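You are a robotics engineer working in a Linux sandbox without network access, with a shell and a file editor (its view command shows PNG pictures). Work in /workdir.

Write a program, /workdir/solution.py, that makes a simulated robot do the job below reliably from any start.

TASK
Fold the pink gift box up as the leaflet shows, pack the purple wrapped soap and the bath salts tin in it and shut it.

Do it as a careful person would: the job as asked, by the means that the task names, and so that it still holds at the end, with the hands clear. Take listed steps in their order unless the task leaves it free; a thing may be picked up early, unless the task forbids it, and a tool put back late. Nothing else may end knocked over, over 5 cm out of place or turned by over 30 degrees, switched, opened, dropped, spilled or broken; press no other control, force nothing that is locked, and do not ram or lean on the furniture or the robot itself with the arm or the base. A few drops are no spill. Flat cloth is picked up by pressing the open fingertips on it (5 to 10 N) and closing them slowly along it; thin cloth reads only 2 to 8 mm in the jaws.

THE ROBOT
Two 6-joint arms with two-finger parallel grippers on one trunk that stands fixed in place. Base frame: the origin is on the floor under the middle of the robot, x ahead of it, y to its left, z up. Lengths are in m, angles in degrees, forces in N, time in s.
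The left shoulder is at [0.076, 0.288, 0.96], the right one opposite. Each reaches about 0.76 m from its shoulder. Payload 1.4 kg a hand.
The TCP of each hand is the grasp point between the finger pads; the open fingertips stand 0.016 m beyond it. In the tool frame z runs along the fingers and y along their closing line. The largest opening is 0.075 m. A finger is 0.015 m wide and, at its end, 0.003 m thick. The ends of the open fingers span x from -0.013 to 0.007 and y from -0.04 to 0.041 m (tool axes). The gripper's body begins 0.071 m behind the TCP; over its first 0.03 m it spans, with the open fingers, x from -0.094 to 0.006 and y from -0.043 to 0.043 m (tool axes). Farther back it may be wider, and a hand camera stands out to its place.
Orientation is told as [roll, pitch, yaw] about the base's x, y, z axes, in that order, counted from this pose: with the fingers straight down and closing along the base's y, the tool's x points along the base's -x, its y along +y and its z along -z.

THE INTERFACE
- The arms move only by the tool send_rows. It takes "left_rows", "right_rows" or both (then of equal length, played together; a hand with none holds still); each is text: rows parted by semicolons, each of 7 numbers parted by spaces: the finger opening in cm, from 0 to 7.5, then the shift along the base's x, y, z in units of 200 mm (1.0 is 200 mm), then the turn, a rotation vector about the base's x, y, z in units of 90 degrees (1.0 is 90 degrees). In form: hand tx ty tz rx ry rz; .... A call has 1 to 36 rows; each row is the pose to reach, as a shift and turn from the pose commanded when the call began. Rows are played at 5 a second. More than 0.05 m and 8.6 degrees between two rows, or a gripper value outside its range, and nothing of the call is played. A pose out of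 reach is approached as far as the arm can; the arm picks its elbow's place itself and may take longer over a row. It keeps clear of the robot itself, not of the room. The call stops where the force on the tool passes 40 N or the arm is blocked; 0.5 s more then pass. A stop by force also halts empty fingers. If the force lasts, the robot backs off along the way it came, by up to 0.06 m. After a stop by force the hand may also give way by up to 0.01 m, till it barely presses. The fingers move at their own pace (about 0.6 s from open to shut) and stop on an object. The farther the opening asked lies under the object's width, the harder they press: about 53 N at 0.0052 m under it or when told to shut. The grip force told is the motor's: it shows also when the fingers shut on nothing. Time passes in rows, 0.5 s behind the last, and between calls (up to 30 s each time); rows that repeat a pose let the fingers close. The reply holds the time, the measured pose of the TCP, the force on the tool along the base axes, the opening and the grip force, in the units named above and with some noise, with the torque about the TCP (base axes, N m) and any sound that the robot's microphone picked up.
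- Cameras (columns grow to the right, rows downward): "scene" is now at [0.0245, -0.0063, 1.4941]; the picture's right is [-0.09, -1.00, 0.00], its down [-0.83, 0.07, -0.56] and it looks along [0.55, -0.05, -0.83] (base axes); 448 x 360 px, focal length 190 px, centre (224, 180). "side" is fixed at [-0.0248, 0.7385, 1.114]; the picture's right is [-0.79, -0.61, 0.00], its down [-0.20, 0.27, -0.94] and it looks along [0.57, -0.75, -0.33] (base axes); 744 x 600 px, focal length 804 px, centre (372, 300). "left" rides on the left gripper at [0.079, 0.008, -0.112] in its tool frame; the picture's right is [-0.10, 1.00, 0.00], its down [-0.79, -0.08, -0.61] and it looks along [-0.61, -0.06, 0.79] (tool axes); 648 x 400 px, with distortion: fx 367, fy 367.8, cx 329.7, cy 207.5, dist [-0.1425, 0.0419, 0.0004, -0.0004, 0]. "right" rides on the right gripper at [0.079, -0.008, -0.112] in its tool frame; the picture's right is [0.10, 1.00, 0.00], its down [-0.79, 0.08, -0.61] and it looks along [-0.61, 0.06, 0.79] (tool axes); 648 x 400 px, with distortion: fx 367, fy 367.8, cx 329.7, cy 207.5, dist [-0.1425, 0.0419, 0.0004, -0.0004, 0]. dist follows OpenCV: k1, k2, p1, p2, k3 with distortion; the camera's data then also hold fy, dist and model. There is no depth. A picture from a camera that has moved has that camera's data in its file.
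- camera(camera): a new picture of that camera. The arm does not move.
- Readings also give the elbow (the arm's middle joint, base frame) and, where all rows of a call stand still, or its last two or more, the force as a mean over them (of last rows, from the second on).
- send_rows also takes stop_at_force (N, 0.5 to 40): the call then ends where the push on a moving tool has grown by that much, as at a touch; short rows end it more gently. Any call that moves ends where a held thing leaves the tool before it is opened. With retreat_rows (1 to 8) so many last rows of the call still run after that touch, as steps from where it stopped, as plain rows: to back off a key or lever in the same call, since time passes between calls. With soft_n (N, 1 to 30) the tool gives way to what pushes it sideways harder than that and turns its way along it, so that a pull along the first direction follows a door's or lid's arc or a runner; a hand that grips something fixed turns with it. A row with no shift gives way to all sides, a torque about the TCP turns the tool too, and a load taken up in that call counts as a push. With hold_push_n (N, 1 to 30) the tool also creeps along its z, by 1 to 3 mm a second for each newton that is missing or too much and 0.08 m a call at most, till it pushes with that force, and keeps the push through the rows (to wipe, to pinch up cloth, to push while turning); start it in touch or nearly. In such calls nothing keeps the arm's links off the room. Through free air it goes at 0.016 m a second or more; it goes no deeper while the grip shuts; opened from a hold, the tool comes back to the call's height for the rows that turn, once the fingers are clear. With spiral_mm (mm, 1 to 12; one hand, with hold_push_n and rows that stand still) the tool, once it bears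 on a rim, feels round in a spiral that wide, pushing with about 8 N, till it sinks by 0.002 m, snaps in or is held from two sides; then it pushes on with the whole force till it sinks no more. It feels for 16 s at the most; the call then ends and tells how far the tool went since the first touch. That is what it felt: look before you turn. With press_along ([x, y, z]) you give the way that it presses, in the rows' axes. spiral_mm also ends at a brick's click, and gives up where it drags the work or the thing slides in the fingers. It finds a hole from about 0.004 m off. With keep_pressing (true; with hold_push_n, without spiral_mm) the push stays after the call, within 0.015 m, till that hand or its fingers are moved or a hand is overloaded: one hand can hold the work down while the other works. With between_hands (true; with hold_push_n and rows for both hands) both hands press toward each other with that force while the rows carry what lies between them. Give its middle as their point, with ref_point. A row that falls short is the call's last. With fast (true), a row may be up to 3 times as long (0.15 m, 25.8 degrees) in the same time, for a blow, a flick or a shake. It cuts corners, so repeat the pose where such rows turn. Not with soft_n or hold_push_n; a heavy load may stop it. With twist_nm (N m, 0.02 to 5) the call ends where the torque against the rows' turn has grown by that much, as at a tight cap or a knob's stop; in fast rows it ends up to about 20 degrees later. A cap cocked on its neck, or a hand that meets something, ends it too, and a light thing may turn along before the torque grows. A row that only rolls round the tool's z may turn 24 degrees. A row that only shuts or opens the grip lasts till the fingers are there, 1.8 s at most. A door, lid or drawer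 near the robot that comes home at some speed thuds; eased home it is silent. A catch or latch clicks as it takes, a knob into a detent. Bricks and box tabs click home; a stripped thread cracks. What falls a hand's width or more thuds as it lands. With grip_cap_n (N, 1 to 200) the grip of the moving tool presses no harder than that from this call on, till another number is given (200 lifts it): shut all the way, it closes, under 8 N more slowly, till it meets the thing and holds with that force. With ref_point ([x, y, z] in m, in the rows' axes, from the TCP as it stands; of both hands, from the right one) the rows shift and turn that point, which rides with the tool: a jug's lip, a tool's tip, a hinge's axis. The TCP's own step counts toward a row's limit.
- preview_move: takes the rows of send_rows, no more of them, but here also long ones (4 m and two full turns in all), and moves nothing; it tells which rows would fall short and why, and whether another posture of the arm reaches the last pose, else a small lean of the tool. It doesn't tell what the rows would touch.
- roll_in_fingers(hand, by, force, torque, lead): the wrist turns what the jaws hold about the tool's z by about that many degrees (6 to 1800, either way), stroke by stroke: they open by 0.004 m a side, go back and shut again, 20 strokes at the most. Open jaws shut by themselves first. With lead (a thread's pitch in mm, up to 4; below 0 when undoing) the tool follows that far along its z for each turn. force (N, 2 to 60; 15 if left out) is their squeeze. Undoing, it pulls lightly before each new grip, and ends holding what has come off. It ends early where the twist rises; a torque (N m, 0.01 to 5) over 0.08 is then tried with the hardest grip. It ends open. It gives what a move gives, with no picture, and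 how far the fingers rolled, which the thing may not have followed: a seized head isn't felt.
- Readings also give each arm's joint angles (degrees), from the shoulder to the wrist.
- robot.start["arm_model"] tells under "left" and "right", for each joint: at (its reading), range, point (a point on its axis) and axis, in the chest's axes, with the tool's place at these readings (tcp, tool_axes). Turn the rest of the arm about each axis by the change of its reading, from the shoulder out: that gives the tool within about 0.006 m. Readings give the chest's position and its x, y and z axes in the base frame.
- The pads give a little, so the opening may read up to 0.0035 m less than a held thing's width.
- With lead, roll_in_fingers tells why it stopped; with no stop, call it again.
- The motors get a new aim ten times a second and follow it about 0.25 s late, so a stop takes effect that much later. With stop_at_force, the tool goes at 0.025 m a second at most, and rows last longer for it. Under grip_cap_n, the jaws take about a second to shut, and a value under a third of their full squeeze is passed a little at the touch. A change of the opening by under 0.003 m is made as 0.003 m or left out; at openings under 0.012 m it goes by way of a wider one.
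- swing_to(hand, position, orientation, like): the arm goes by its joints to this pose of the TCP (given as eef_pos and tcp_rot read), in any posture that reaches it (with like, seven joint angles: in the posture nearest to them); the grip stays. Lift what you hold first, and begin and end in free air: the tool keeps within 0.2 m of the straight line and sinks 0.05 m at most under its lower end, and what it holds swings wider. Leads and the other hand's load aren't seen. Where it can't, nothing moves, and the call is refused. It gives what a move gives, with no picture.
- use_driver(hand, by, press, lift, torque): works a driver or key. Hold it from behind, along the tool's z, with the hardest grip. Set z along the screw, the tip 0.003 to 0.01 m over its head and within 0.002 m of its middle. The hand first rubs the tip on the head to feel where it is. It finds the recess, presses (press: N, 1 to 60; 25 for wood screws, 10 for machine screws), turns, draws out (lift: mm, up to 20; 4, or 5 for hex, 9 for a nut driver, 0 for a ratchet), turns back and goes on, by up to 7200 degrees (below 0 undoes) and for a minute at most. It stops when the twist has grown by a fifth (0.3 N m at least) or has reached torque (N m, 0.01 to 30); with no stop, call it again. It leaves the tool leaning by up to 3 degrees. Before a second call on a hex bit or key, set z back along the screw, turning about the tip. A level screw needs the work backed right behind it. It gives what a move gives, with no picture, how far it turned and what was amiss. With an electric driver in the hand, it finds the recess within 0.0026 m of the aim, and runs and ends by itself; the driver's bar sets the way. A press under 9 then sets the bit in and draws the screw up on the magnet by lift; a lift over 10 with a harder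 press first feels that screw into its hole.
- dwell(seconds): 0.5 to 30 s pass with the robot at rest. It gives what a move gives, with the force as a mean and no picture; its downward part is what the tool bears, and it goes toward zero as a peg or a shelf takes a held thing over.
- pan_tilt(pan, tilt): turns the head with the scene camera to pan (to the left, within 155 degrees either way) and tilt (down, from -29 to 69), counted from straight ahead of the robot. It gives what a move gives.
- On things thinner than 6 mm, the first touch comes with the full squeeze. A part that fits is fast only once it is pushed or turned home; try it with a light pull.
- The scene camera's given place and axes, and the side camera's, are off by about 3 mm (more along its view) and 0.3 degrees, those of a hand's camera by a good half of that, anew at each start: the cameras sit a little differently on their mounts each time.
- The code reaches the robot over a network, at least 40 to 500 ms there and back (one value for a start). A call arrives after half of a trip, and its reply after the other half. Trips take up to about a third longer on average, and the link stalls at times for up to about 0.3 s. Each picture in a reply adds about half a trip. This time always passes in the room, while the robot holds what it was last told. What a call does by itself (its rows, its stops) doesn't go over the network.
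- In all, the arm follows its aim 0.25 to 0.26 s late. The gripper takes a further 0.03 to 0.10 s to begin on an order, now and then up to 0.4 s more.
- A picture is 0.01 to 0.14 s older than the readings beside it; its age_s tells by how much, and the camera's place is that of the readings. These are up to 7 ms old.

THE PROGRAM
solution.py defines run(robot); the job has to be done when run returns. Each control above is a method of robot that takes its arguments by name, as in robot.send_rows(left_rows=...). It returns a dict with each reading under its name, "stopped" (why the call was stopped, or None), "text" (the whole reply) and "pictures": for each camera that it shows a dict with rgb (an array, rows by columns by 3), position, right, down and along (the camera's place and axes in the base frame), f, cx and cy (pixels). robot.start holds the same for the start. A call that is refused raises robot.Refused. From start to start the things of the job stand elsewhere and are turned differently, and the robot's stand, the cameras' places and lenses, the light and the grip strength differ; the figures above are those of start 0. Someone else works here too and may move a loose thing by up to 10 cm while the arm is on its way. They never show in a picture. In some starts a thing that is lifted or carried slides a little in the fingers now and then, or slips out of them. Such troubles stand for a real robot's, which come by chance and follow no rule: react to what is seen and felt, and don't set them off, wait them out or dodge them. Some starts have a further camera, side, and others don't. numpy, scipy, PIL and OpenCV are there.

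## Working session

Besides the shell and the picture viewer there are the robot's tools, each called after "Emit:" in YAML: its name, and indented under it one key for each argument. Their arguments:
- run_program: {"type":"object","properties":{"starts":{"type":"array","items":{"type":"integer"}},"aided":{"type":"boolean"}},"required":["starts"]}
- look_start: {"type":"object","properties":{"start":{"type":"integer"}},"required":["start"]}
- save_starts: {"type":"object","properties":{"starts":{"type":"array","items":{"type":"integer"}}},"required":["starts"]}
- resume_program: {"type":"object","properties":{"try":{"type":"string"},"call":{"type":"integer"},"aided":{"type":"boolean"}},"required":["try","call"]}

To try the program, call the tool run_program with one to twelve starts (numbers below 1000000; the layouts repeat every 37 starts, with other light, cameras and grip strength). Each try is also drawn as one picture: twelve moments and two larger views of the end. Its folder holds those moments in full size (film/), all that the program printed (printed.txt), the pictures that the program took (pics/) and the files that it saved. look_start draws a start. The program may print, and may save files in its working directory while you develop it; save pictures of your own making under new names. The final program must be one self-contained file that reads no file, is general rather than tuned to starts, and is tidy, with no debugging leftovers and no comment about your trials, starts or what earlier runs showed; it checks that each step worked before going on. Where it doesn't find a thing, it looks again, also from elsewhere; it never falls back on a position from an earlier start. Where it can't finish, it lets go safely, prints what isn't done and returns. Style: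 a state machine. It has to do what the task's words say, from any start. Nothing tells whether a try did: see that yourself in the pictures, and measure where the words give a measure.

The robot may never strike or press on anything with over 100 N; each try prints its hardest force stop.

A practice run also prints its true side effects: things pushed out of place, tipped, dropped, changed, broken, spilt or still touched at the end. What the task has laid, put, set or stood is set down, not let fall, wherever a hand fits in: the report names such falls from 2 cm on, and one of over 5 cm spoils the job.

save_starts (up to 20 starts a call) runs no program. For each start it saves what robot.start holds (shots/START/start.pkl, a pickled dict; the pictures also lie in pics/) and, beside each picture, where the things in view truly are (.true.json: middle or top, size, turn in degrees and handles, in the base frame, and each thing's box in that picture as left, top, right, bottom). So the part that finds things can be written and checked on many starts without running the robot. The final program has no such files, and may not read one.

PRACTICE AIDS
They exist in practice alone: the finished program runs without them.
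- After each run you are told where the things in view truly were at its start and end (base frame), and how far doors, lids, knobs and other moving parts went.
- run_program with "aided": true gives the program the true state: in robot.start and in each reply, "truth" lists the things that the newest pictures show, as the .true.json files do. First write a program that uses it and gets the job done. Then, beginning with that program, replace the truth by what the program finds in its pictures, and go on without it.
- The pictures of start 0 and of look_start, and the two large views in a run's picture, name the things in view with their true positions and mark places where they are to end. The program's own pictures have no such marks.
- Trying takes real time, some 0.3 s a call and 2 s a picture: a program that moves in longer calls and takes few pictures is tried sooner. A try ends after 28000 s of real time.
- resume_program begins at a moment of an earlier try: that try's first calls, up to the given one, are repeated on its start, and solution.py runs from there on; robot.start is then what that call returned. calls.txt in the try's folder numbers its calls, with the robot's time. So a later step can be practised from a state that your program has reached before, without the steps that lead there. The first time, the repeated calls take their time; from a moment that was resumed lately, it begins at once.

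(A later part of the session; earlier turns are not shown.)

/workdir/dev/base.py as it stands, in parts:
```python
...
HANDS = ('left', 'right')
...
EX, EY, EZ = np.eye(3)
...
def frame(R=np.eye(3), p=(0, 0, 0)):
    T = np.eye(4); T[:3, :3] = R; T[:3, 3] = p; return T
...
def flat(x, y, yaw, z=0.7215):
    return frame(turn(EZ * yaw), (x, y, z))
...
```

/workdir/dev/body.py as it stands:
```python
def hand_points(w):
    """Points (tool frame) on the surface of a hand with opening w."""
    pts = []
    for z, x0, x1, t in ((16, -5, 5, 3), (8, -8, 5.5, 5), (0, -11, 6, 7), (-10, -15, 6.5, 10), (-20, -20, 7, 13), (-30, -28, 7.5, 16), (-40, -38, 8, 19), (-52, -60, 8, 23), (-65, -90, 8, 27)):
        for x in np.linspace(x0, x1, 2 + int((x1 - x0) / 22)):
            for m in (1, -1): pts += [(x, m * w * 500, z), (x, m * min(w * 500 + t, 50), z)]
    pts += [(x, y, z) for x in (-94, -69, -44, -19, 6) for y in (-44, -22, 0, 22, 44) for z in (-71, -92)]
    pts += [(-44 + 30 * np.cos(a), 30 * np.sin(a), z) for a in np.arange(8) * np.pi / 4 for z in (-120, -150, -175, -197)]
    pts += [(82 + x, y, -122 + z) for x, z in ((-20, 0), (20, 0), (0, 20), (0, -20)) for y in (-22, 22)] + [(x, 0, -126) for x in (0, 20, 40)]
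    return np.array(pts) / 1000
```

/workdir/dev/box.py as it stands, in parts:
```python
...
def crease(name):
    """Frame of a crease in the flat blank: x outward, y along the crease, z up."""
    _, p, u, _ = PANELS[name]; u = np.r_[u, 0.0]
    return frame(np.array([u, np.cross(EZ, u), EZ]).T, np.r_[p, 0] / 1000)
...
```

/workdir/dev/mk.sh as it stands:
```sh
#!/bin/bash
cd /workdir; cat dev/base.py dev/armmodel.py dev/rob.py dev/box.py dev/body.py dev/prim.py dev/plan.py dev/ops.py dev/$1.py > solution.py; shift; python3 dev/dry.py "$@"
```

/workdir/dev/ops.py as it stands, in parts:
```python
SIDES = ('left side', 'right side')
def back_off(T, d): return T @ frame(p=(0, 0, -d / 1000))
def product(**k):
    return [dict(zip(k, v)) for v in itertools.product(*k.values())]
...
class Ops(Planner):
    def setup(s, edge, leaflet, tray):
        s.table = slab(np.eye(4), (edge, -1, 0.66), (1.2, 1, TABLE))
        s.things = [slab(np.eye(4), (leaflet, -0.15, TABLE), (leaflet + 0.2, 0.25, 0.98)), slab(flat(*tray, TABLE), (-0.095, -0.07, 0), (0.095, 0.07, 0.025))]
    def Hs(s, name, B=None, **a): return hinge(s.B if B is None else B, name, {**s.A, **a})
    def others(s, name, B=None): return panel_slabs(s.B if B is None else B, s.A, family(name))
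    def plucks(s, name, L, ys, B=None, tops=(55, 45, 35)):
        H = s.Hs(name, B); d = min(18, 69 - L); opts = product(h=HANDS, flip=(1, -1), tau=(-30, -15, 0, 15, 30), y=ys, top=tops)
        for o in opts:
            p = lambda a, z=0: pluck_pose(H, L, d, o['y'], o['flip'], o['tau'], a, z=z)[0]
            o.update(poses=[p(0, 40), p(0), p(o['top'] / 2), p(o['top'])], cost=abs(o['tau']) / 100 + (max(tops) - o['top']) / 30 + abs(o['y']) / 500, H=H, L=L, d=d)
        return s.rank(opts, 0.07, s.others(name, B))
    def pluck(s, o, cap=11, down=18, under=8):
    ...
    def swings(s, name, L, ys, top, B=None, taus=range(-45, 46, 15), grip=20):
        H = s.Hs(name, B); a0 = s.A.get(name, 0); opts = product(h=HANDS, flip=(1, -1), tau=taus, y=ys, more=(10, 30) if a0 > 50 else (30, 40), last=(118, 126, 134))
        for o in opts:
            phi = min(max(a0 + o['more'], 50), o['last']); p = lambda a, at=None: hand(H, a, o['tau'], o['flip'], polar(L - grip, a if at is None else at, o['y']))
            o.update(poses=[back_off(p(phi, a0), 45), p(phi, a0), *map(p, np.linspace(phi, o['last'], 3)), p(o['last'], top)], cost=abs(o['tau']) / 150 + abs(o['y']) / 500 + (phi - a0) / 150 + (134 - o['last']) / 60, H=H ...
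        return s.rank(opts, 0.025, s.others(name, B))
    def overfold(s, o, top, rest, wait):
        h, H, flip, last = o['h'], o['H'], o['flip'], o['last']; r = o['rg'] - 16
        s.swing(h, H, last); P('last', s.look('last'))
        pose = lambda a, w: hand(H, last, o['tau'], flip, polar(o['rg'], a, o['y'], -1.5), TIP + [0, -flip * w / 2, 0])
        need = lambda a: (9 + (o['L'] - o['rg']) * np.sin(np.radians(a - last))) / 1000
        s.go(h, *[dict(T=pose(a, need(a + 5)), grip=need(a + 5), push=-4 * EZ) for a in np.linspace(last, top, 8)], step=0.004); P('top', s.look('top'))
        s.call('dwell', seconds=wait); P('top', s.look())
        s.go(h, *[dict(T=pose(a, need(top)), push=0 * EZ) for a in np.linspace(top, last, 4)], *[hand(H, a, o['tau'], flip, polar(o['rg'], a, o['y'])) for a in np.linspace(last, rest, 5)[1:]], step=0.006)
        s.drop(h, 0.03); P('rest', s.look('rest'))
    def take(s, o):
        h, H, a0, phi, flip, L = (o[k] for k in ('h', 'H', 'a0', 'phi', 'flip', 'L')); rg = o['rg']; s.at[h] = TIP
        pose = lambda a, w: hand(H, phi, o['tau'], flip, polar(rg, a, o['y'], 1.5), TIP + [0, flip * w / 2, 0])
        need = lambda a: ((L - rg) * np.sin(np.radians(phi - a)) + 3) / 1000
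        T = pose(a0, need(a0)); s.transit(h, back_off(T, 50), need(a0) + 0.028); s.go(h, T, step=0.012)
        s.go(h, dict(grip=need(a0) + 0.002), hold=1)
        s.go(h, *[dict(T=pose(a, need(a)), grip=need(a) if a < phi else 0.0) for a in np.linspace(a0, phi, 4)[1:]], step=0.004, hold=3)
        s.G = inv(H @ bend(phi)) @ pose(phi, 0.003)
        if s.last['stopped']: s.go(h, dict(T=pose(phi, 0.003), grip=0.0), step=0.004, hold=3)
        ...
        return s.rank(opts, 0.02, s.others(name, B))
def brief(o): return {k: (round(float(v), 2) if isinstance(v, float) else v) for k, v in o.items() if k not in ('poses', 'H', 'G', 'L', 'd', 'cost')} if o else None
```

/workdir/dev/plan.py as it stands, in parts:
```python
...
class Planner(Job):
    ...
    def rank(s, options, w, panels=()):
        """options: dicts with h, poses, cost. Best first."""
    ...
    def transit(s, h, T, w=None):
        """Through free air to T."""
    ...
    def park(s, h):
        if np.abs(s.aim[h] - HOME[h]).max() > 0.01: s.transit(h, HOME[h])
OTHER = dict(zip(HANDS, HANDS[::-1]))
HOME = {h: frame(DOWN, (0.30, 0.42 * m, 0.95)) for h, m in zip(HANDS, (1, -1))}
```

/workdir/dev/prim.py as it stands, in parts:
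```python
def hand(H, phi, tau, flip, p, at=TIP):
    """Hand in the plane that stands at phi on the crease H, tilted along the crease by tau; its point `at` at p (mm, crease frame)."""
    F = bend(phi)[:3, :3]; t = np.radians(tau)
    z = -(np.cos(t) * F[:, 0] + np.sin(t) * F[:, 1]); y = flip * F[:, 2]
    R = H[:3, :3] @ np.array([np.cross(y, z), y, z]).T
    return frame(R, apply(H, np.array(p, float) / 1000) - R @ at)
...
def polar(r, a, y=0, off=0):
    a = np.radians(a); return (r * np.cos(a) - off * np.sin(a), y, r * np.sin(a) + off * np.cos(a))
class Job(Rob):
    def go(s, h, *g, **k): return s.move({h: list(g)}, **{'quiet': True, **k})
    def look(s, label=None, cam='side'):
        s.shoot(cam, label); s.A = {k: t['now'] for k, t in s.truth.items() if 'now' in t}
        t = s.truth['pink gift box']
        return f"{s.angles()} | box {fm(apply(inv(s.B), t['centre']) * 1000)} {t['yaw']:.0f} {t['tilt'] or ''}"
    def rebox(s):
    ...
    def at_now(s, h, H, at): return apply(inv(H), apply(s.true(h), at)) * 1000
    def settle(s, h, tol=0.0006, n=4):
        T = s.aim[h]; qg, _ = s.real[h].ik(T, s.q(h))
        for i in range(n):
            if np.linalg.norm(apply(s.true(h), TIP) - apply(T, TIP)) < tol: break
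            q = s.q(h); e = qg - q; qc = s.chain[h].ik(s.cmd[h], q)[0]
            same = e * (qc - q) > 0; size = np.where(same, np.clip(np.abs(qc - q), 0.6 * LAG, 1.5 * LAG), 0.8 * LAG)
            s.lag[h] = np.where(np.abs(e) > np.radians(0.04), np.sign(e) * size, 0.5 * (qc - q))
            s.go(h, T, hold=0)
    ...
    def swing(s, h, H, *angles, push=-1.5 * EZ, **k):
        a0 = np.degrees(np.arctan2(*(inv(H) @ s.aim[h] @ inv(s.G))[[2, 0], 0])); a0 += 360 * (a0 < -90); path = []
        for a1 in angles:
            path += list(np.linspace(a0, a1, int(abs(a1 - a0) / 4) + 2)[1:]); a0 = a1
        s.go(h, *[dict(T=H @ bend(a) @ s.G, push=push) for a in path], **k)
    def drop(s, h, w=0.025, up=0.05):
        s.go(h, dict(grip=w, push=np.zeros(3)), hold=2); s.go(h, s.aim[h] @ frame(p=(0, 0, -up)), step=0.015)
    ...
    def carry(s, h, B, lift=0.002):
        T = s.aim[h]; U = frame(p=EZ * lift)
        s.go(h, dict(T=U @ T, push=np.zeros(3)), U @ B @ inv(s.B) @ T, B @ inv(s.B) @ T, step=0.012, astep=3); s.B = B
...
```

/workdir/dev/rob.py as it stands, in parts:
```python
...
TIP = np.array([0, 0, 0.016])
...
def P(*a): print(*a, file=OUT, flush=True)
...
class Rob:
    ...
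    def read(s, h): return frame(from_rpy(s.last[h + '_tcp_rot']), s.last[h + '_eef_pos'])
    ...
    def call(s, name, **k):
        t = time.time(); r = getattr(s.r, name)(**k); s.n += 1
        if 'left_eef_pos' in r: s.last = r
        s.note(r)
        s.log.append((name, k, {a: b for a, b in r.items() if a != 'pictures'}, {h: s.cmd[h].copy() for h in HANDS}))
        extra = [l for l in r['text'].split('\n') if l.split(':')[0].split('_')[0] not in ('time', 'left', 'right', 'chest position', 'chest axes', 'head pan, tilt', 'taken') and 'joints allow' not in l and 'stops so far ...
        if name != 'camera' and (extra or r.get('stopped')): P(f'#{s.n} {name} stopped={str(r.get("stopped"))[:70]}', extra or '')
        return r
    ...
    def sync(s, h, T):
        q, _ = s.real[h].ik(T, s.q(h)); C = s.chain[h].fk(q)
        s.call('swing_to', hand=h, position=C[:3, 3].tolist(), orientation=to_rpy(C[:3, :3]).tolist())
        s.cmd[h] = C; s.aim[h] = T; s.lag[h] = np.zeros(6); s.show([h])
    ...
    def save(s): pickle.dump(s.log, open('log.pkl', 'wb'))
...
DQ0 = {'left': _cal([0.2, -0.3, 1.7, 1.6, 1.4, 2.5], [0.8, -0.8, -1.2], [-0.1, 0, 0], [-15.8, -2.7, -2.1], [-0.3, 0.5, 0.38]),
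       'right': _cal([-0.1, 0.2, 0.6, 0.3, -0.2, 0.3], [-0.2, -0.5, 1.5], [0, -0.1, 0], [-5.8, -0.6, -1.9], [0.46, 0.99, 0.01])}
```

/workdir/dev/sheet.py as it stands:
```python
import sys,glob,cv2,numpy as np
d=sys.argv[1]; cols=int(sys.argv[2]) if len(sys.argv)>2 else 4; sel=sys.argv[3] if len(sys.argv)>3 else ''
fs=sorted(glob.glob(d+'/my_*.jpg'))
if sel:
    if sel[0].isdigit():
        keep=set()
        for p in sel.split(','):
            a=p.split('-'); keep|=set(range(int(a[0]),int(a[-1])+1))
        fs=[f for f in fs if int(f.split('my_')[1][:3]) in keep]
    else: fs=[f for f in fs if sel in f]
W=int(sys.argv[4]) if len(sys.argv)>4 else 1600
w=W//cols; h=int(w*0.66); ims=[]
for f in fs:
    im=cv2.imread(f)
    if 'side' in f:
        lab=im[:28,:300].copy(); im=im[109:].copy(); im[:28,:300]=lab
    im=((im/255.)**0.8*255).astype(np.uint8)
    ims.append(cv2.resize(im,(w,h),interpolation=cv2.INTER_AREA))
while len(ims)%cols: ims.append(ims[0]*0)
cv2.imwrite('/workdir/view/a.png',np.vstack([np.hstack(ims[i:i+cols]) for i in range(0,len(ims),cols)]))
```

```bash
cd /workdir; python3 - <<'E'
s=open('dev/ops.py').read()
s=s.replace("def brief(o)",'''    def bring(s, name, goal):
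        H = s.Hs(name); a0 = s.A.get(name, 0); opts = product(h=HANDS, flip=(1, -1), tau=range(-45, 46, 15), y=(-40, 0, 40), more=(0,) if a0 > 50 else (30, 40))
        for o in opts:
            phi = max(a0 + o['more'], 50); p = lambda H, at: hand(H, phi, o['tau'], o['flip'], polar(31, at, o['y']))
            o.update(poses=[back_off(p(H, a0), 45), p(H, a0), p(H, phi), p(s.Hs(name, goal), phi), back_off(p(s.Hs(name, goal), a0), 45)], cost=abs(o['tau']) / 150 + abs(o['y']) / 500 + (phi - a0) / 150, H=H, L=51.2, phi=phi, a0=a0, rg=31)
        o = s.rank(opts, 0.03)[0]; P('== bring', brief(o)); h = o['h']
        s.take(o); s.carry(h, goal); s.swing(h, s.Hs(name), o['phi'] - 10 * (o['more'] > 0), push=0 * EZ); s.drop(h, 0.045); P('brought', s.look('brought'))
def brief(o)''')
open('dev/ops.py','w').write(s)
s=open('dev/rob.py').read()
open('dev/rob.py','w').write(s)
E
cat > dev/e20.py <<'E'
DRY = __name__ == 'builtins'
def guess(b, **a):
    if DRY: b.A.update({k.replace('_', ' '): v for k, v in a.items()})
def run(robot):
    b = Ops(robot, DQ0); b.B = flat(0.4622, 0.098, np.radians(-13.6)); b.A = {}; b.setup(0.30, 0.68, (0.513, -0.254, np.radians(6)))
    if DRY: b.look = lambda *a: ''; b.rebox = lambda: None
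    for h in HANDS: b.sync(h, HOME[h])
    n = 'left side'
    o = b.plucks(n, 51.2, (-40, 0, 40))[0]; P('== pluck', brief(o)); b.pluck(o); b.rebox(); guess(b, left_side=27)
    b.bring(n, flat(0.40, 0.07, np.radians(18))); b.rebox(); guess(b, left_side=30)
    for n in SIDES:
        if b.A.get(n, 0) < 20:
            o = b.plucks(n, 51.2, (-40, 0, 40))[0]; P('== pluck', brief(o)); b.park(OTHER[o['h']]); b.pluck(o); b.rebox(); guess(b, right_side=27)
        o = b.swings(n, 51.2, (-40, 0, 40), 152)[0]; P('== swing', brief(o)); b.park(OTHER[o['h']]); b.take(o); b.overfold(o, 152, 85, 8); b.rebox()
        if DRY: b.A[n] = 86
    b.save()
E
dev/mk.sh e20
```

```text
== pluck {'h': 'left', 'flip': -1, 'tau': 0, 'y': 0, 'top': 45, 'room': 1.28, 'score': 0.73}
== bring {'h': 'left', 'flip': 1, 'tau': 30, 'y': -40, 'more': 40, 'phi': 67, 'a0': 27, 'rg': 31, 'room': 0.38, 'score': -0.14}
== swing {'h': 'right', 'flip': -1, 'tau': 45, 'y': 40, 'more': 40, 'last': 118, 'phi': 70, 'a0': 30, 'rg': 31.2, 'room': 1.13, 'score': 0.14}
== pluck {'h': 'left', 'flip': -1, 'tau': 0, 'y': 0, 'top': 55, 'room': 2.44, 'score': 1.12}
== swing {'h': 'left', 'flip': -1, 'tau': 30, 'y': 0, 'more': 40, 'last': 134, 'phi': 67, 'a0': 27, 'rg': 31.2, 'room': 1.06, 'score': 0.59}
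rows 446
```

Emit:
run_program:
  starts: [0]
  aided: true

```text
start 0: the program ran to its end; ended at 159 s after 76 calls; force stops 0; side effects: none; picture: runs/032_start0/film.png
truly, at the start (base frame, m): pink gift box middle [0.462, 0.098, 0.721], turned -14.0 degrees; purple wrapped soap middle [0.556, -0.25, 0.734], turned -80.0 degrees; pink gift box inside top [0.463, 0.1, 0.723], turned -14.0 degrees; bath salts tin middle [0.47, -0.258, 0.734], turned -84.0 degrees; pink gift box left side middle [0.358, 0.124, 0.721], turned to -0.0 degrees (shut 90.0, open 0.0); pink gift box left front ear middle [0.335, 0.029, 0.721], turned to -0.0 degrees (shut 90.0, open 0.0); pink gift box front wall middle [0.439, 0.004, 0.721], turned to -0.0 degrees (shut 90.0, open 0.0); pink gift box left back ear middle [0.381, 0.218, 0.721], turned to 0.0 degrees (shut 90.0, open 0.0); pink gift box wall top middle [0.432, -0.024, 0.721], turned to -0.0 degrees (shut 90.0, open 0.0); pink gift box inner wall middle [0.426, -0.052, 0.721], turned to -0.0 degrees (shut 90.0, open 0.0); pink gift box back wall middle [0.485, 0.193, 0.721], turned to -0.0 degrees (shut 90.0, open 0.0); pink gift box right side middle [0.566, 0.073, 0.721], turned to -0.0 degrees (shut 90.0, open 0.0); pink gift box right front ear middle [0.543, -0.021, 0.721], turned to -0.0 degrees (shut 90.0, open 0.0); pink gift box left lid wing middle [0.414, 0.308, 0.721], turned to 0.0 degrees (shut 90.0, open 0.0); pink gift box lid middle [0.507, 0.282, 0.721], turned to 0.0 degrees (shut 90.0, open 0.0); pink gift box right back ear middle [0.589, 0.167, 0.721], turned to 0.0 degrees (shut 90.0, open 0.0)
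truly, at the end (base frame, m): pink gift box middle [0.41, 0.06, 0.722], turned 20.0 degrees; purple wrapped soap middle [0.556, -0.25, 0.734], turned -80.0 degrees; pink gift box inside top [0.41, 0.061, 0.723], turned 20.0 degrees; bath salts tin middle [0.47, -0.258, 0.734], turned -84.0 degrees; pink gift box right side middle [0.511, 0.097, 0.724], turned to 4.5 degrees (shut 90.0, open 0.0); pink gift box right back ear middle [0.477, 0.187, 0.723], turned to -0.3 degrees (shut 90.0, open 0.0); pink gift box right front ear middle [0.544, 0.005, 0.724], turned to 0.1 degrees (shut 90.0, open 0.0); pink gift box back wall middle [0.377, 0.151, 0.722], turned to 0.0 degrees (shut 90.0, open 0.0); pink gift box front wall middle [0.444, -0.032, 0.722], turned to 0.0 degrees (shut 90.0, open 0.0); pink gift box right lid wing middle [0.435, 0.274, 0.722], turned to 0.5 degrees (shut 90.0, open 0.0); pink gift box wall top middle [0.453, -0.059, 0.722], turned to -0.0 degrees (shut 90.0, open 0.0); pink gift box inner wall middle [0.463, -0.085, 0.722], turned to -0.0 degrees (shut 90.0, open 0.0); pink gift box left side middle [0.32, 0.027, 0.743], turned to 55.8 degrees (shut 90.0, open 0.0); pink gift box lid middle [0.345, 0.238, 0.722], turned to -0.0 degrees (shut 90.0, open 0.0); pink gift box left back ear middle [0.287, 0.118, 0.743], turned to -0.0 degrees (shut 90.0, open 0.0); pink gift box left front ear middle [0.354, -0.065, 0.743], turned to -0.1 degrees (shut 90.0, open 0.0)
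truly, parts that move: pink gift box left side turns from 90 (shut) to 0 (open) degrees: -0 at the start, -0 to 113.4 on the way, 55.8 at the end; pink gift box left front ear turns from 90 (shut) to 0 (open) degrees: -0 at the start, -0.1 to -0 on the way, -0.1 at the end; pink gift box front wall turns from 90 (shut) to 0 (open) degrees: -0 at the start, -0 to 0.3 on the way, 0 at the end; pink gift box left back ear turns from 90 (shut) to 0 (open) degrees: 0 at the start, 0 to 0 on the way, -0 at the end; pink gift box wall top turns from 90 (shut) to 0 (open) degrees: -0 at the start, -0 to -0 on the way, -0 at the end; pink gift box inner wall turns from 90 (shut) to 0 (open) degrees: -0 at the start, -0 to -0 on the way, -0 at the end; pink gift box back wall turns from 90 (shut) to 0 (open) degrees: -0 at the start, -0 to 0.3 on the way, 0 at the end; pink gift box right side turns from 90 (shut) to 0 (open) degrees: -0 at the start, -0 to 5.6 on the way, 4.5 at the end
```

```bash
cd /workdir; cat runs/032_start0/out.txt; python3 dev/sheet.py runs/032_start0 4
```

```text
#1 |l -231,275,212 e 2,0,-1 F 4,1,2 w75 |  | 0,0,-1 -14 
#2 |r -35,-544,212 e 1,-2,0 F 3,-1,1 w75 |  | 0,0,-1 -14 
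== pluck {'h': 'left', 'flip': -1, 'tau': 0, 'y': 0, 'top': 45, 'room': 1.28, 'score': 0.73}
down [-14.3  -2.1  -1.5] [60.6 -1.8 -3.7]
squeeze [-12.7  -2.3  -1.2] [56.3 -2.1 -3.1] 13.7
lift [-13.3  -2.7  -0.8] [35.9 -2.4 29.5] 0.1 ls=14 | box -1,1,-1 -14 
free ls=14 | box -1,1,0 -14 
box [  0.461    0.0986 -13.7568] ls=14
== bring {'h': 'left', 'flip': 1, 'tau': 30, 'y': -40, 'more': 40, 'phi': 54.4, 'a0': 14.4, 'rg': 31, 'room': -0.08, 'score': -0.63}
#19 send_rows stopped=stopped in row 5 (left hand): the held thing left the tool; the comman 
brought ls=26 | box 21,-1,0 17 
box [ 0.42    0.0751 17.0956] ls=26
== swing {'h': 'right', 'flip': -1, 'tau': 45, 'y': 40, 'more': 40, 'last': 118, 'phi': 65.6, 'a0': 25.6, 'rg': 31.2, 'room': 1.27, 'score': 0.15}
#32 send_rows stopped=stopped in row 2 (right hand): the held thing left the tool; the comma 
last ls=113 | box 9,5,-1 17 
top ls=95 | box 29,8,-1 21 
top ls=95 | box 29,8,-1 21 
rest ls=56 | box 18,3,0 18 
box [ 0.4356  0.0828 18.2966] ls=56
== pluck {'h': 'left', 'flip': -1, 'tau': 0, 'y': 40, 'top': 55, 'room': 2.43, 'score': 1.04}
down [-16.5  36.9  -1.2] [57.  36.5 -4.5]
squeeze [-12.8  36.5  -0.9] [52.2 36.1 -3.4] 11.6
lift [-16.   37.8  -0.6] [26.8 37.8 32.5] 0.0 ls=56 rs=6 | box 0,-1,-1 18 
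free ls=56 rs=6 | box -1,-1,0 18 
box [ 0.4354  0.0822 18.2352] ls=56 rs=6
== swing {'h': 'left', 'flip': 1, 'tau': 45, 'y': -40, 'more': 30, 'last': 118, 'phi': 50, 'a0': 5.6, 'rg': 31.2, 'room': -0.89, 'score': -1.88}
UNREACHABLE left 0.002 [  3.  89.  35.  70.  33. 118.]
UNREACHABLE left 0.06 [  5.  88.  39.  63.  32. 121.]
UNREACHABLE left 0.062 [  5.  87.  41.  63.  32. 122.]
UNREACHABLE left 0.104 [  6.  74.  62.  49.  34. 124.]
last ls=56 | box -22,-8,1 22 1
UNREACHABLE left 0.051 [ 16.  52. 124. -46.  65. 121.]
top ls=56 | box -23,-10,1 22 1
top ls=56 | box -23,-11,1 22 1
UNREACHABLE left 0.073 [ 18.  55. 126. -52.  67. 122.]
UNREACHABLE left 0.155 [ 10.  55. 100.   0.  48. 127.]
UNREACHABLE left 0.13 [  9.  53. 101.   2.  48. 125.]
rest ls=56 rs=4 | box -31,-13,0 20 
box [ 0.4104  0.06   20.1455] ls=56 rs=4
```

```bash
cd /workdir; python3 - <<'E'
s=open('dev/ops.py').read()
s=s.replace("def brief(o)",'''    def strokes(s, name, L, ys, top, B=None, leans=(35, 28)):
        H = s.Hs(name, B); a0 = s.A.get(name, 0); d = min(52, 67.5 - L * np.cos(np.radians(a0))); opts = product(h=HANDS, flip=(1, -1), tau=(-30, -15, 0, 15, 30), y=ys, lean=leans)
        for o in opts:
            o.update(H=H, L=L, d=d, a0=a0, top=top); o['path'] = path = stroke_path(L, d, a0, top, o['lean'])
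            o.update(poses=[pinned(o, *path[0][1:], 30 + L * np.sin(np.radians(a0)))] + [pinned(o, *path[i][1:]) for i in (0, len(path) // 2, -1)], cost=abs(o['tau']) / 100 + (max(leans) - o['lean']) / 20 + abs(o['y']) / 500)
        return s.rank(opts, 0.07, s.others(name, B))
    def stroke(s, o, cap=12, down=18, wait=0, trace=False):
        h, flip, path = o['h'], o['flip'], o['path']; W = min(74.5, path[0][2] + 7); lean = path[0][1]; clear = 30 + o['L'] * np.sin(np.radians(o['a0']))
        tips = lambda: [s.at_now(h, o['H'], TIP + [0, m * flip * s.last[h + '_grip_width'] / 2, 0]).round(1) for m in (1, -1)]
        s.transit(h, pinned(o, lean, W, clear), W / 1000); s.go(h, pinned(o, lean, W, 8), hold=1, step=0.015); s.settle(h, n=2)
        s.at[h] = TIP + [0, flip * 0.012, 0]
        s.go(h, pinned(o, lean, W), dict(push=-down * EZ), step=0.004); P('down', *tips())
        under = 8 if o['top'] < 80 else 1
        s.go(h, dict(T=pinned(o, lean, path[0][2]), grip=(path[0][2] - under) / 1000), hold=4, grip_cap_n=cap if o['top'] < 80 else 200); P('squeeze', *tips(), s.last[h + '_grip_force'])
        for part in np.array_split(np.array(path[1:]), 4 if trace else 1):
            s.at[h] = TIP + [0, flip * part[:, 2].mean() / 2000, 0]
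            s.go(h, *[dict(T=pinned(o, l, w), grip=(w - under * (a < 100)) / 1000) for a, l, w in part], step=0.02, astep=8, hold=2)
            P('lift', part[-1].round(1), *tips(), s.last[h + '_grip_width'], s.last[h + '_grip_force'], s.look('lift'))
        if wait: s.call('dwell', seconds=wait)
        l = path[-1][1]; w = path[-1][2]
        s.go(h, *[dict(T=pinned(o, l + (min(l, 12) - l) * t, w + (74 - w) * t), grip=(w + (74 - w) * t) / 1000) for t in np.linspace(0, 1, 9)[1:]], dict(push=0 * EZ), hold=1, grip_cap_n=200)
        s.go(h, frame(p=EZ * 0.06) @ s.aim[h]); P('free', s.look())
def pinned(o, lean, w, z=0):
    """The hand with one fingertip on the parent panel, o['d'] behind the crease."""
    return hand(o['H'], 90 + lean, o['tau'], o['flip'], (-o['d'], o['y'], 1.5 + z), TIP + [0, o['flip'] * w / 2000, 0])
def stroke_path(L, d, a0, top, most):
    """Flap angle, hand lean and opening along a stroke."""
    corner = lambda a: (L - 1.5j) * np.exp(1j * np.radians(a)) + d - 1.5j
    first = -np.degrees(np.arcsin(3 / 72)); bite = (corner(a0) * np.exp(-1j * np.radians(first))).imag; path = []
    for a in np.linspace(a0, top, int((top - a0) / 5) + 2):
        c = corner(a); lean = np.degrees(np.angle(c) - np.arcsin(min(1, bite / abs(c))))
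        if a > 80: lean = max(path[-1][1] if path else first, min(lean, most), min(most, (a - 80) * 1.0))
        if lean > most + 0.1 and top < 80: break
        lean = min(lean, most); w = (c * np.exp(-1j * np.radians(lean))).real
        if a > 90 + lean: w = (d * np.sin(np.radians(a)) + 1.5 + 1.5 * np.cos(np.radians(a))) / np.sin(np.radians(a - lean))
        path.append((a, lean, w))
    return path
def brief(o)''').replace("('poses', 'H',","('poses', 'path', 'H',")
open('dev/ops.py','w').write(s)
E
cat >> dev/ops.py <<'E'
DRY = __name__ == 'builtins'
def guess(b, name, a):
    if DRY: b.A[name] = a
def begin(robot, B=None):
    b = Ops(robot, DQ0); b.B = flat(0.4622, 0.098, np.radians(-13.6)); b.A = {}; b.setup(0.30, 0.68, (0.513, -0.254, np.radians(6)))
    if DRY and not os.environ.get('FROM'): b.look = lambda *a: ''; b.rebox = lambda: None
    for h in HANDS: b.sync(h, HOME[h])
    b.rebox()
    if DRY: b.look = lambda *a: ''; b.rebox = lambda: None
    return b
import os
E
cat > dev/e21.py <<'E'
def run(robot):
    b = begin(robot)
    for n in SIDES:
        for top, rest in ((24, 6), (60, 26), (145, 80), (152, 85)):
            o = b.strokes(n, 51.2, (-40, 0, 40), top)[0]; P('== stroke', brief(o), np.round(o['path'][-1])); b.park(OTHER[o['h']])
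            b.stroke(o, trace=top > 100, wait=8 * (top > 150)); b.rebox(); guess(b, n, rest)
    b.save()
E
dev/mk.sh e21
```

```text
== stroke {'h': 'left', 'flip': -1, 'tau': 0, 'y': 0, 'lean': 35, 'a0': 0, 'top': 24, 'room': 1.95, 'score': 1.1} [24. 16. 66.]
== stroke {'h': 'left', 'flip': -1, 'tau': 0, 'y': 0, 'lean': 35, 'a0': 6, 'top': 60, 'room': 1.3, 'score': 1.06} [50. 31. 62.]
== stroke {'h': 'left', 'flip': -1, 'tau': 0, 'y': 0, 'lean': 28, 'a0': 26, 'top': 145, 'room': 1.41, 'score': 0.72} [145.  28.  14.]
== stroke {'h': 'right', 'flip': -1, 'tau': 30, 'y': 40, 'lean': 35, 'a0': 80, 'top': 152, 'room': 0.96, 'score': 0.63} [152.  35.  28.]
== stroke {'h': 'right', 'flip': 1, 'tau': -30, 'y': -40, 'lean': 35, 'a0': 0, 'top': 24, 'room': 0.51, 'score': 0.16} [24. 16. 66.]
== stroke {'h': 'right', 'flip': 1, 'tau': -30, 'y': -40, 'lean': 35, 'a0': 6, 'top': 60, 'room': 0.47, 'score': 0.12} [50. 31. 62.]
== stroke {'h': 'left', 'flip': 1, 'tau': 15, 'y': -40, 'lean': 35, 'a0': 26, 'top': 145, 'room': 0.8, 'score': 0.61} [145.  35.  13.]
== stroke {'h': 'left', 'flip': 1, 'tau': 0, 'y': 0, 'lean': 35, 'a0': 80, 'top': 152, 'room': 1.94, 'score': 1.1} [152.  35.  28.]
rows 632
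```

Emit:
run_program:
  starts: [0]
  aided: true

```text
start 0: the program ran to its end; ended at 245 s after 134 calls; force stops 1, the hardest at 40 N; side effects: none; picture: runs/033_start0/film.png
truly, at the start (base frame, m): pink gift box middle [0.462, 0.098, 0.721], turned -14.0 degrees; purple wrapped soap middle [0.556, -0.25, 0.734], turned -80.0 degrees; pink gift box inside top [0.463, 0.1, 0.723], turned -14.0 degrees; bath salts tin middle [0.47, -0.258, 0.734], turned -84.0 degrees; pink gift box left side middle [0.358, 0.124, 0.721], turned to -0.0 degrees (shut 90.0, open 0.0); pink gift box left front ear middle [0.335, 0.029, 0.721], turned to -0.0 degrees (shut 90.0, open 0.0); pink gift box front wall middle [0.439, 0.004, 0.721], turned to -0.0 degrees (shut 90.0, open 0.0); pink gift box left back ear middle [0.381, 0.218, 0.721], turned to 0.0 degrees (shut 90.0, open 0.0); pink gift box wall top middle [0.432, -0.024, 0.721], turned to -0.0 degrees (shut 90.0, open 0.0); pink gift box inner wall middle [0.426, -0.052, 0.721], turned to -0.0 degrees (shut 90.0, open 0.0); pink gift box back wall middle [0.485, 0.193, 0.721], turned to -0.0 degrees (shut 90.0, open 0.0); pink gift box right side middle [0.566, 0.073, 0.721], turned to -0.0 degrees (shut 90.0, open 0.0); pink gift box right front ear middle [0.543, -0.021, 0.721], turned to -0.0 degrees (shut 90.0, open 0.0); pink gift box left lid wing middle [0.414, 0.308, 0.721], turned to 0.0 degrees (shut 90.0, open 0.0); pink gift box lid middle [0.507, 0.282, 0.721], turned to 0.0 degrees (shut 90.0, open 0.0); pink gift box right back ear middle [0.589, 0.167, 0.721], turned to 0.0 degrees (shut 90.0, open 0.0)
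truly, at the end (base frame, m): pink gift box middle [0.529, 0.117, 0.721], turned -4.0 degrees; purple wrapped soap middle [0.556, -0.25, 0.734], turned -80.0 degrees; pink gift box inside top [0.529, 0.119, 0.723], turned -4.0 degrees; bath salts tin middle [0.47, -0.258, 0.734], turned -84.0 degrees; pink gift box right side middle [0.636, 0.109, 0.722], turned to 0.1 degrees (shut 90.0, open 0.0); pink gift box right front ear middle [0.629, 0.012, 0.722], turned to 0.0 degrees (shut 90.0, open 0.0); gift box leaflet middle [0.765, 0.049, 0.853], turned -88.0 degrees; pink gift box front wall middle [0.522, 0.02, 0.722], turned to 0.1 degrees (shut 90.0, open 0.0); pink gift box wall top middle [0.52, -0.009, 0.722], turned to 0.0 degrees (shut 90.0, open 0.0); pink gift box right back ear middle [0.643, 0.206, 0.722], turned to 0.3 degrees (shut 90.0, open 0.0); pink gift box inner wall middle [0.518, -0.037, 0.722], turned to -0.0 degrees (shut 90.0, open 0.0); pink gift box back wall middle [0.536, 0.214, 0.721], turned to -0.0 degrees (shut 90.0, open 0.0); pink gift box left side middle [0.436, 0.124, 0.745], turned to 63.8 degrees (shut 90.0, open 0.0); pink gift box left front ear middle [0.43, 0.027, 0.745], turned to 0.9 degrees (shut 90.0, open 0.0); pink gift box left back ear middle [0.443, 0.22, 0.744], turned to 0.2 degrees (shut 90.0, open 0.0); pink gift box right lid wing middle [0.639, 0.302, 0.722], turned to 0.0 degrees (shut 90.0, open 0.0)
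truly, parts that move: pink gift box left side turns from 90 (shut) to 0 (open) degrees: -0 at the start, -0 to 115.1 on the way, 63.8 at the end; pink gift box left front ear turns from 90 (shut) to 0 (open) degrees: -0 at the start, -0 to 1.2 on the way, 0.9 at the end; pink gift box front wall turns from 90 (shut) to 0 (open) degrees: -0 at the start, -0 to 2.2 on the way, 0.1 at the end; pink gift box left back ear turns from 90 (shut) to 0 (open) degrees: 0 at the start, 0 to 0.2 on the way, 0.2 at the end; pink gift box wall top turns from 90 (shut) to 0 (open) degrees: -0 at the start, -0 to -0 on the way, 0 at the end; pink gift box inner wall turns from 90 (shut) to 0 (open) degrees: -0 at the start, -0 to -0 on the way, -0 at the end; pink gift box back wall turns from 90 (shut) to 0 (open) degrees: -0 at the start, -0.1 to 2.9 on the way, -0 at the end; pink gift box right side turns from 90 (shut) to 0 (open) degrees: -0 at the start, -0 to 0.1 on the way, 0.1 at the end
```

```bash
cd /workdir; cut -c1-150 runs/033_start0/out.txt | grep -v '^box\|^down'
```

```text
#1 |l -232,275,212 e 1,0,-1 F 2,0,1 w75 |  | 0,0,-1 -14 
#2 |r -33,-544,212 e 3,-3,0 F 1,-1,1 w75 |  | 0,0,-1 -14 
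== stroke {'h': 'left', 'flip': -1, 'tau': 0, 'y': 0, 'lean': 35, 'a0': -0.0, 'top': 24, 'room': 1.97, 'score': 1.1} [24. 16. 66.]
squeeze [-12.1  -0.9  -1.2] [54.8 -0.8 -2.6] 15.0
lift [24.  15.9 66.2] [-12.3  -1.5  -0.7] [42.3 -1.3 14.9] 0.0568 0.0 ls=6 | box -1,0,-1 -14 
free ls=6 | box -1,0,0 -14 
== stroke {'h': 'left', 'flip': -1, 'tau': 0, 'y': 0, 'lean': 35, 'a0': 5.7, 'top': 60, 'room': 1.29, 'score': 1.06} [50. 32. 62.]
squeeze [-10.6  -2.8  -1.2] [54.7 -2.8 -2.5] 14.3
lift [50.1 31.6 62.3] [-11.3  -3.3  -0.9] [36.  -3.1 28.7] 0.0558 3.1 ls=46 | box 0,0,-1 -14 
free ls=19 | box 0,0,0 -14 
== stroke {'h': 'left', 'flip': -1, 'tau': 0, 'y': 0, 'lean': 28, 'a0': 19.2, 'top': 145, 'room': 1.49, 'score': 0.72} [145.  28.  13.]
squeeze [-14.1  -2.2  -1.2] [52.6 -2.  -3.1] 1.1
lift [53.1 21.8 61.8] [-16.4  -2.4  -1.1] [39.5 -2.  21.7] 0.0604 0.1 ls=48 | box -1,0,-1 -14 
lift [86.9 28.  43.9] [-8.2 -3.7 -0.2] [31.5 -3.5 23.4] 0.0462 15.9 ls=44 | box 8,1,-1 -14 
lift [116.   28.   19.5] [-0.2 -3.8 15.6] [21.1 -3.8 29.6] 0.0254 32.0 ls=57 | box 9,1,-1 -14 
lift [145.   28.   12.6] [-0.9 -3.4 22.2] [14.6 -3.6 32.4] 0.0185 26.1 ls=64 | box 10,1,-1 -14 
free ls=22 | box 27,1,0 -15 
== stroke {'h': 'right', 'flip': -1, 'tau': 30, 'y': 40, 'lean': 35, 'a0': 21.8, 'top': 152, 'room': 1.04, 'score': 0.67} [152.  35.  11.]
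squeeze [-15.   44.9  -2.6] [52.3 45.  -4.1] 3.0
lift [55.6 21.3 61.2] [-15.8  44.4  -0.8] [39.2 43.9 21. ] 0.0591 0.0 ls=53 | box -2,0,-1 -15 
lift [89.3 35.  46.6] [-7.2 44.4  0. ] [29.4 43.9 27.8] 0.0459 1.1 ls=59 | box 4,0,0 -14 
lift [123.1  35.   18.7] [-6.2 43.3 21.1] [ 9.3 43.1 34. ] 0.0201 12.8 ls=84 | box 4,0,0 -14 
#62 send_rows stopped=stopped in row 3 (right hand): the force on the tool passed its limit  
lift [152.   35.   10.7] [-15.3  43.3   7.4] [-3.9 43.2 16.3] 0.0145 2.2 ls=112 | box 10,2,-1 -13 
free ls=64 | box 16,5,0 -13 
== stroke {'h': 'right', 'flip': -1, 'tau': -30, 'y': -40, 'lean': 35, 'a0': 0.0, 'top': 24, 'room': -1.08, 'score': -1.52} [24. 16. 66.]
UNREACHABLE right 0.082 [ 23.  79.  35.  49.  64. 123.]
UNREACHABLE right 0.185 [ 22.  82.  33.  48.  63. 129.]
#71 send_rows stopped=None ['right hand out of reach, approached as far as the arm can: row 1 (row 1: the arm is stretched; short by 0.011 m and 1.0 d
UNREACHABLE right 0.035 [ 21.  86.  27.  51.  62. 120.]
#72 send_rows stopped=stopped in row 13 (right hand): the arm was blocked (hand on something 
UNREACHABLE right 0.095 [ 22.  83.  35.  45.  62. 123.]
squeeze [-20.9 -45.8   5.3] [ 37.3 -34.7   9.8] 0.4
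UNREACHABLE right 0.187 [ 23.  78.  46.  36.  66. 129.]
lift [24.  15.9 66.2] [-17.4 -43.    5.1] [ 36.9 -33.4  27.1] 0.0594 0.0 ls=64 | box 6,8,-1 -11 
UNREACHABLE right 0.163 [ 25.  67.  70.  12.  74. 127.]
UNREACHABLE right 0.167 [ 24.  67.  64.  21.  72. 128.]
free ls=64 | box 5,9,0 -11 
== stroke {'h': 'right', 'flip': -1, 'tau': -30, 'y': -40, 'lean': 35, 'a0': 0.0, 'top': 60, 'room': -1.44, 'score': -1.9} [46. 33. 63.]
UNREACHABLE right 0.165 [ 24.  64.  60.  28.  71. 127.]
UNREACHABLE right 0.159 [ 22.  92.  13.  59.  63. 127.]
UNREACHABLE right 0.164 [ 22.  93.  13.  58.  63. 127.]
UNREACHABLE right 0.164 [ 22.  93.  13.  58.  63. 127.]
UNREACHABLE right 0.164 [ 22.  93.  13.  57.  63. 127.]
#85 send_rows stopped=stopped in row 9 (right hand): the arm was blocked (hand on something  
UNREACHABLE right 0.082 [ 22.  94.  13.  57.  62. 123.]
squeeze [-23.9 -46.3   4.7] [ 33.8 -36.6   8.7] 0.4
UNREACHABLE right 0.158 [ 23.  86.  30.  45.  65. 127.]
lift [46.2 33.2 63.1] [-12.2 -38.2   5.6] [ 31.6 -33.9  39.2] 0.0554 0.1 ls=64 | box 11,12,0 -7 
UNREACHABLE right 0.081 [ 28.  63.  81.  -7.  82. 123.]
UNREACHABLE right 0.139 [ 24.  71.  56.  25.  71. 126.]
free ls=64 | box 9,11,0 -8 
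== stroke {'h': 'right', 'flip': -1, 'tau': -30, 'y': -40, 'lean': 35, 'a0': 0.0, 'top': 145, 'room': -3.97, 'score': -4.55} [145.  35.  10.]
UNREACHABLE right 0.135 [ 24.  68.  53.  33.  71. 126.]
UNREACHABLE right 0.104 [ 22.  91.  13.  61.  62. 123.]
UNREACHABLE right 0.127 [ 22.  93.  13.  59.  62. 123.]
UNREACHABLE right 0.127 [ 22.  93.  13.  59.  62. 123.]
UNREACHABLE right 0.127 [ 22.  93.  13.  59.  62. 123.]
#98 send_rows stopped=stopped in row 9 (right hand): the arm was blocked (hand on something  ['right hand out of reach, approached as far as the arm c
UNREACHABLE right 0.063 [ 23.  93.  13.  59.  62. 121.]
squeeze [-46.9 -60.5   4.4] [ 18.8 -53.9   6. ] 0.1
UNREACHABLE right 0.116 [ 23.  93.  13.  55.  64. 124.]
lift [38.7 27.3 64.3] [-14.7 -45.7  -4.8] [ 45.6 -37.5  11.5] 0.063 0.1 ls=64 | box 5,13,0 -4 
UNREACHABLE right 0.027 [ 27.  67.  73.  -2.  80. 120.]
lift [77.3 35.  51.4] [ -2.4 -41.5  -0.3] [ 44.8 -34.2  15.2] 0.0502 0.1 ls=64 | box 6,14,0 -4 
UNREACHABLE right 0.014 [ 28.  66.  79. -10.  82. 119.]
lift [111.2  35.   26.2] [  4.9 -29.7  -3.6] [ 28.7 -24.5   6. ] 0.0261 0.1 ls=64 | box 6,14,0 -4 
UNREACHABLE right 0.023 [ 29.  66.  82. -13.  83. 119.]
lift [145.   35.   10.2] [ 11.7 -28.3  -1.5] [ 21.  -26.2   2.2] 0.0102 0.0 ls=64 | box 6,14,0 -4 
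UNREACHABLE right 0.039 [ 29.  66.  80.  -9.  81. 120.]
UNREACHABLE right 0.081 [ 24.  79.  38.  36.  70. 123.]
free ls=64 | box -2,15,0 -6 
== stroke {'h': 'left', 'flip': 1, 'tau': 30, 'y': -40, 'lean': 35, 'a0': 0.0, 'top': 152, 'room': -4.04, 'score': -4.62} [152.  35.   9.]
UNREACHABLE right 0.012 [ 23.  73.  39.  42.  70. 119.]
#113 send_rows stopped=stopped in row 36 (right hand): the arm was blocked; the commanded pos 
#115 send_rows stopped=None ["left hand out of reach, approached as far as the arm can: row 2 (row 2: the arm can't take that pose from this posture; 
UNREACHABLE left 0.004 [ 7. 87. 12. 80. 61. 83.]
UNREACHABLE left 0.034 [10. 93. 12. 72. 58. 93.]
UNREACHABLE left 0.034 [10. 93. 12. 72. 58. 93.]
UNREACHABLE left 0.034 [10. 93. 12. 72. 58. 93.]
UNREACHABLE left 0.03 [10. 94. 12. 71. 58. 93.]
squeeze [-47.5 -30.1   1.4] [ 19.5 -31.2   1.5] 3.8
UNREACHABLE left 0.017 [10. 94. 12. 67. 59. 93.]
lift [39.2 27.7 64.2] [-59.4 -29.9  -0.2] [  0.5 -32.7  20.5] 0.0634 0.1 ls=64 | box 0,5,-1 -6 
lift [78.5 35.  50.7] [-54.1 -30.5   2.5] [-10.9 -32.5  25.1] 0.0488 0.0 ls=64 | box 3,5,-1 -6 
lift [117.7  35.   20.5] [-48.3 -30.8   2.9] [-30.7 -31.5  12.5] 0.0201 0.1 ls=64 | box 7,5,-1 -5 
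lift [152.   35.    8.8] [-46.1 -30.9   2.8] [-37.7 -31.1   7.5] 0.0096 0.0 ls=64 | box 9,4,-1 -5 
free ls=64 | box 10,2,-1 -4 
```

```bash
cd /workdir; sed -n '38,50p' runs/032_start0/calls.txt | cut -c1-90
python3 - <<'E'
s=open('dev/ops.py').read()
s=s.replace("lean = max(path[-1][1] if path else first, min(lean, most), min(most, (a - 80) * 1.0))","lean = max(path[-1][1] if path else first, min(most, a - 80))")
a=s.index("    def overfold("); b=s.index("    def take(")
s=s[:a]+s[b:]
s=s.replace("o['last'], 3)), p(o['last'], top)]","o['last'], 3))]").replace("last=(118, 126, 134)","last=(110, 122, 134)")
s=s.replace("        h, flip, path = o['h'], o['flip'], o['path'];","        assert o['room'] > 0\n        h, flip, path = o['h'], o['flip'], o['path'];")
s=s.replace("h, H, a0, phi, flip, L = (o[k]","assert o['room'] > -0.3\n        h, H, a0, phi, flip, L = (o[k]")
open('dev/ops.py','w').write(s)
E
cat > dev/e22.py <<'E'
def run(robot):
    b = begin(robot); n = 'left side'
    for top, rest in ((145, 80), (152, 85)):
        o = b.strokes(n, 51.2, (-40, 0, 40), top)[0]; P('== stroke', brief(o), np.round(o['path'][-1])); b.park(OTHER[o['h']])
        b.stroke(o, trace=top > 100, wait=8 * (top > 150)); b.rebox(); guess(b, n, rest)
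    n = 'right side'
    for top, rest in ((24, 6), (60, 20), (70, 30)):
        o = b.strokes(n, 51.2, (-40, 0, 40), top)[0]; P('== stroke', brief(o), np.round(o['path'][-1])); b.park(OTHER[o['h']])
        b.stroke(o); b.rebox(); guess(b, n, rest)
    o = b.swings(n, 51.2, (-40, 0, 40), 0)[0]; P('== swing', brief(o)); b.park(OTHER[o['h']]); b.take(o); P('taken', b.look('taken'))
    b.swing(o['h'], o['H'], o['last']); P('last', b.look('last')); b.swing(o['h'], o['H'], o['last'] * 0.55); b.drop(o['h']); b.rebox(); guess(b, n, 65)
    o = b.strokes(n, 51.2, (-40, 0, 40), 152)[0]; P('== stroke', brief(o), np.round(o['path'][-1])); b.park(OTHER[o['h']])
    b.stroke(o, trace=True, wait=8); b.rebox()
    b.save()
E
FROM=032_start0:46 dev/mk.sh e22
```

```text
38 84.3 s dwell
39 84.5 s camera
40 88.8 s send_rows
41 90.3 s send_rows
42 91.7 s send_rows
43 91.8 s camera
44 92.1 s camera
45 92.3 s camera
46 97.8 s send_rows
47 103.7 s send_rows
48 105.0 s send_rows
49 105.9 s send_rows
50 106.8 s send_rows
== stroke {'h': 'left', 'flip': 1, 'tau': 0, 'y': -40, 'lean': 35, 'a0': 56.2, 'top': 145, 'room': 1.26, 'score': 0.98} [145.  35.  24.]
== stroke {'h': 'left', 'flip': 1, 'tau': -15, 'y': 0, 'lean': 35, 'a0': 80, 'top': 152, 'room': 1.72, 'score': 0.94} [152.  35.  28.]
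== stroke {'h': 'left', 'flip': -1, 'tau': 0, 'y': 40, 'lean': 35, 'a0': 1.0, 'top': 24, 'room': 2.41, 'score': 1.04} [24. 15. 66.]
== stroke {'h': 'left', 'flip': -1, 'tau': 0, 'y': 40, 'lean': 35, 'a0': 6, 'top': 60, 'room': 2.42, 'score': 1.04} [50. 31. 62.]
== stroke {'h': 'left', 'flip': -1, 'tau': 0, 'y': 40, 'lean': 35, 'a0': 20, 'top': 70, 'room': 2.41, 'score': 1.04} [70. 33. 57.]
== swing {'h': 'left', 'flip': -1, 'tau': 45, 'y': 0, 'more': 40, 'last': 134, 'phi': 70, 'a0': 30, 'rg': 31.2, 'room': 1.1, 'score': 0.49}
== stroke {'h': 'left', 'flip': -1, 'tau': 0, 'y': 0, 'lean': 35, 'a0': 65, 'top': 152, 'room': 1.64, 'score': 1.08} [152.  35.  24.]
rows 494
```

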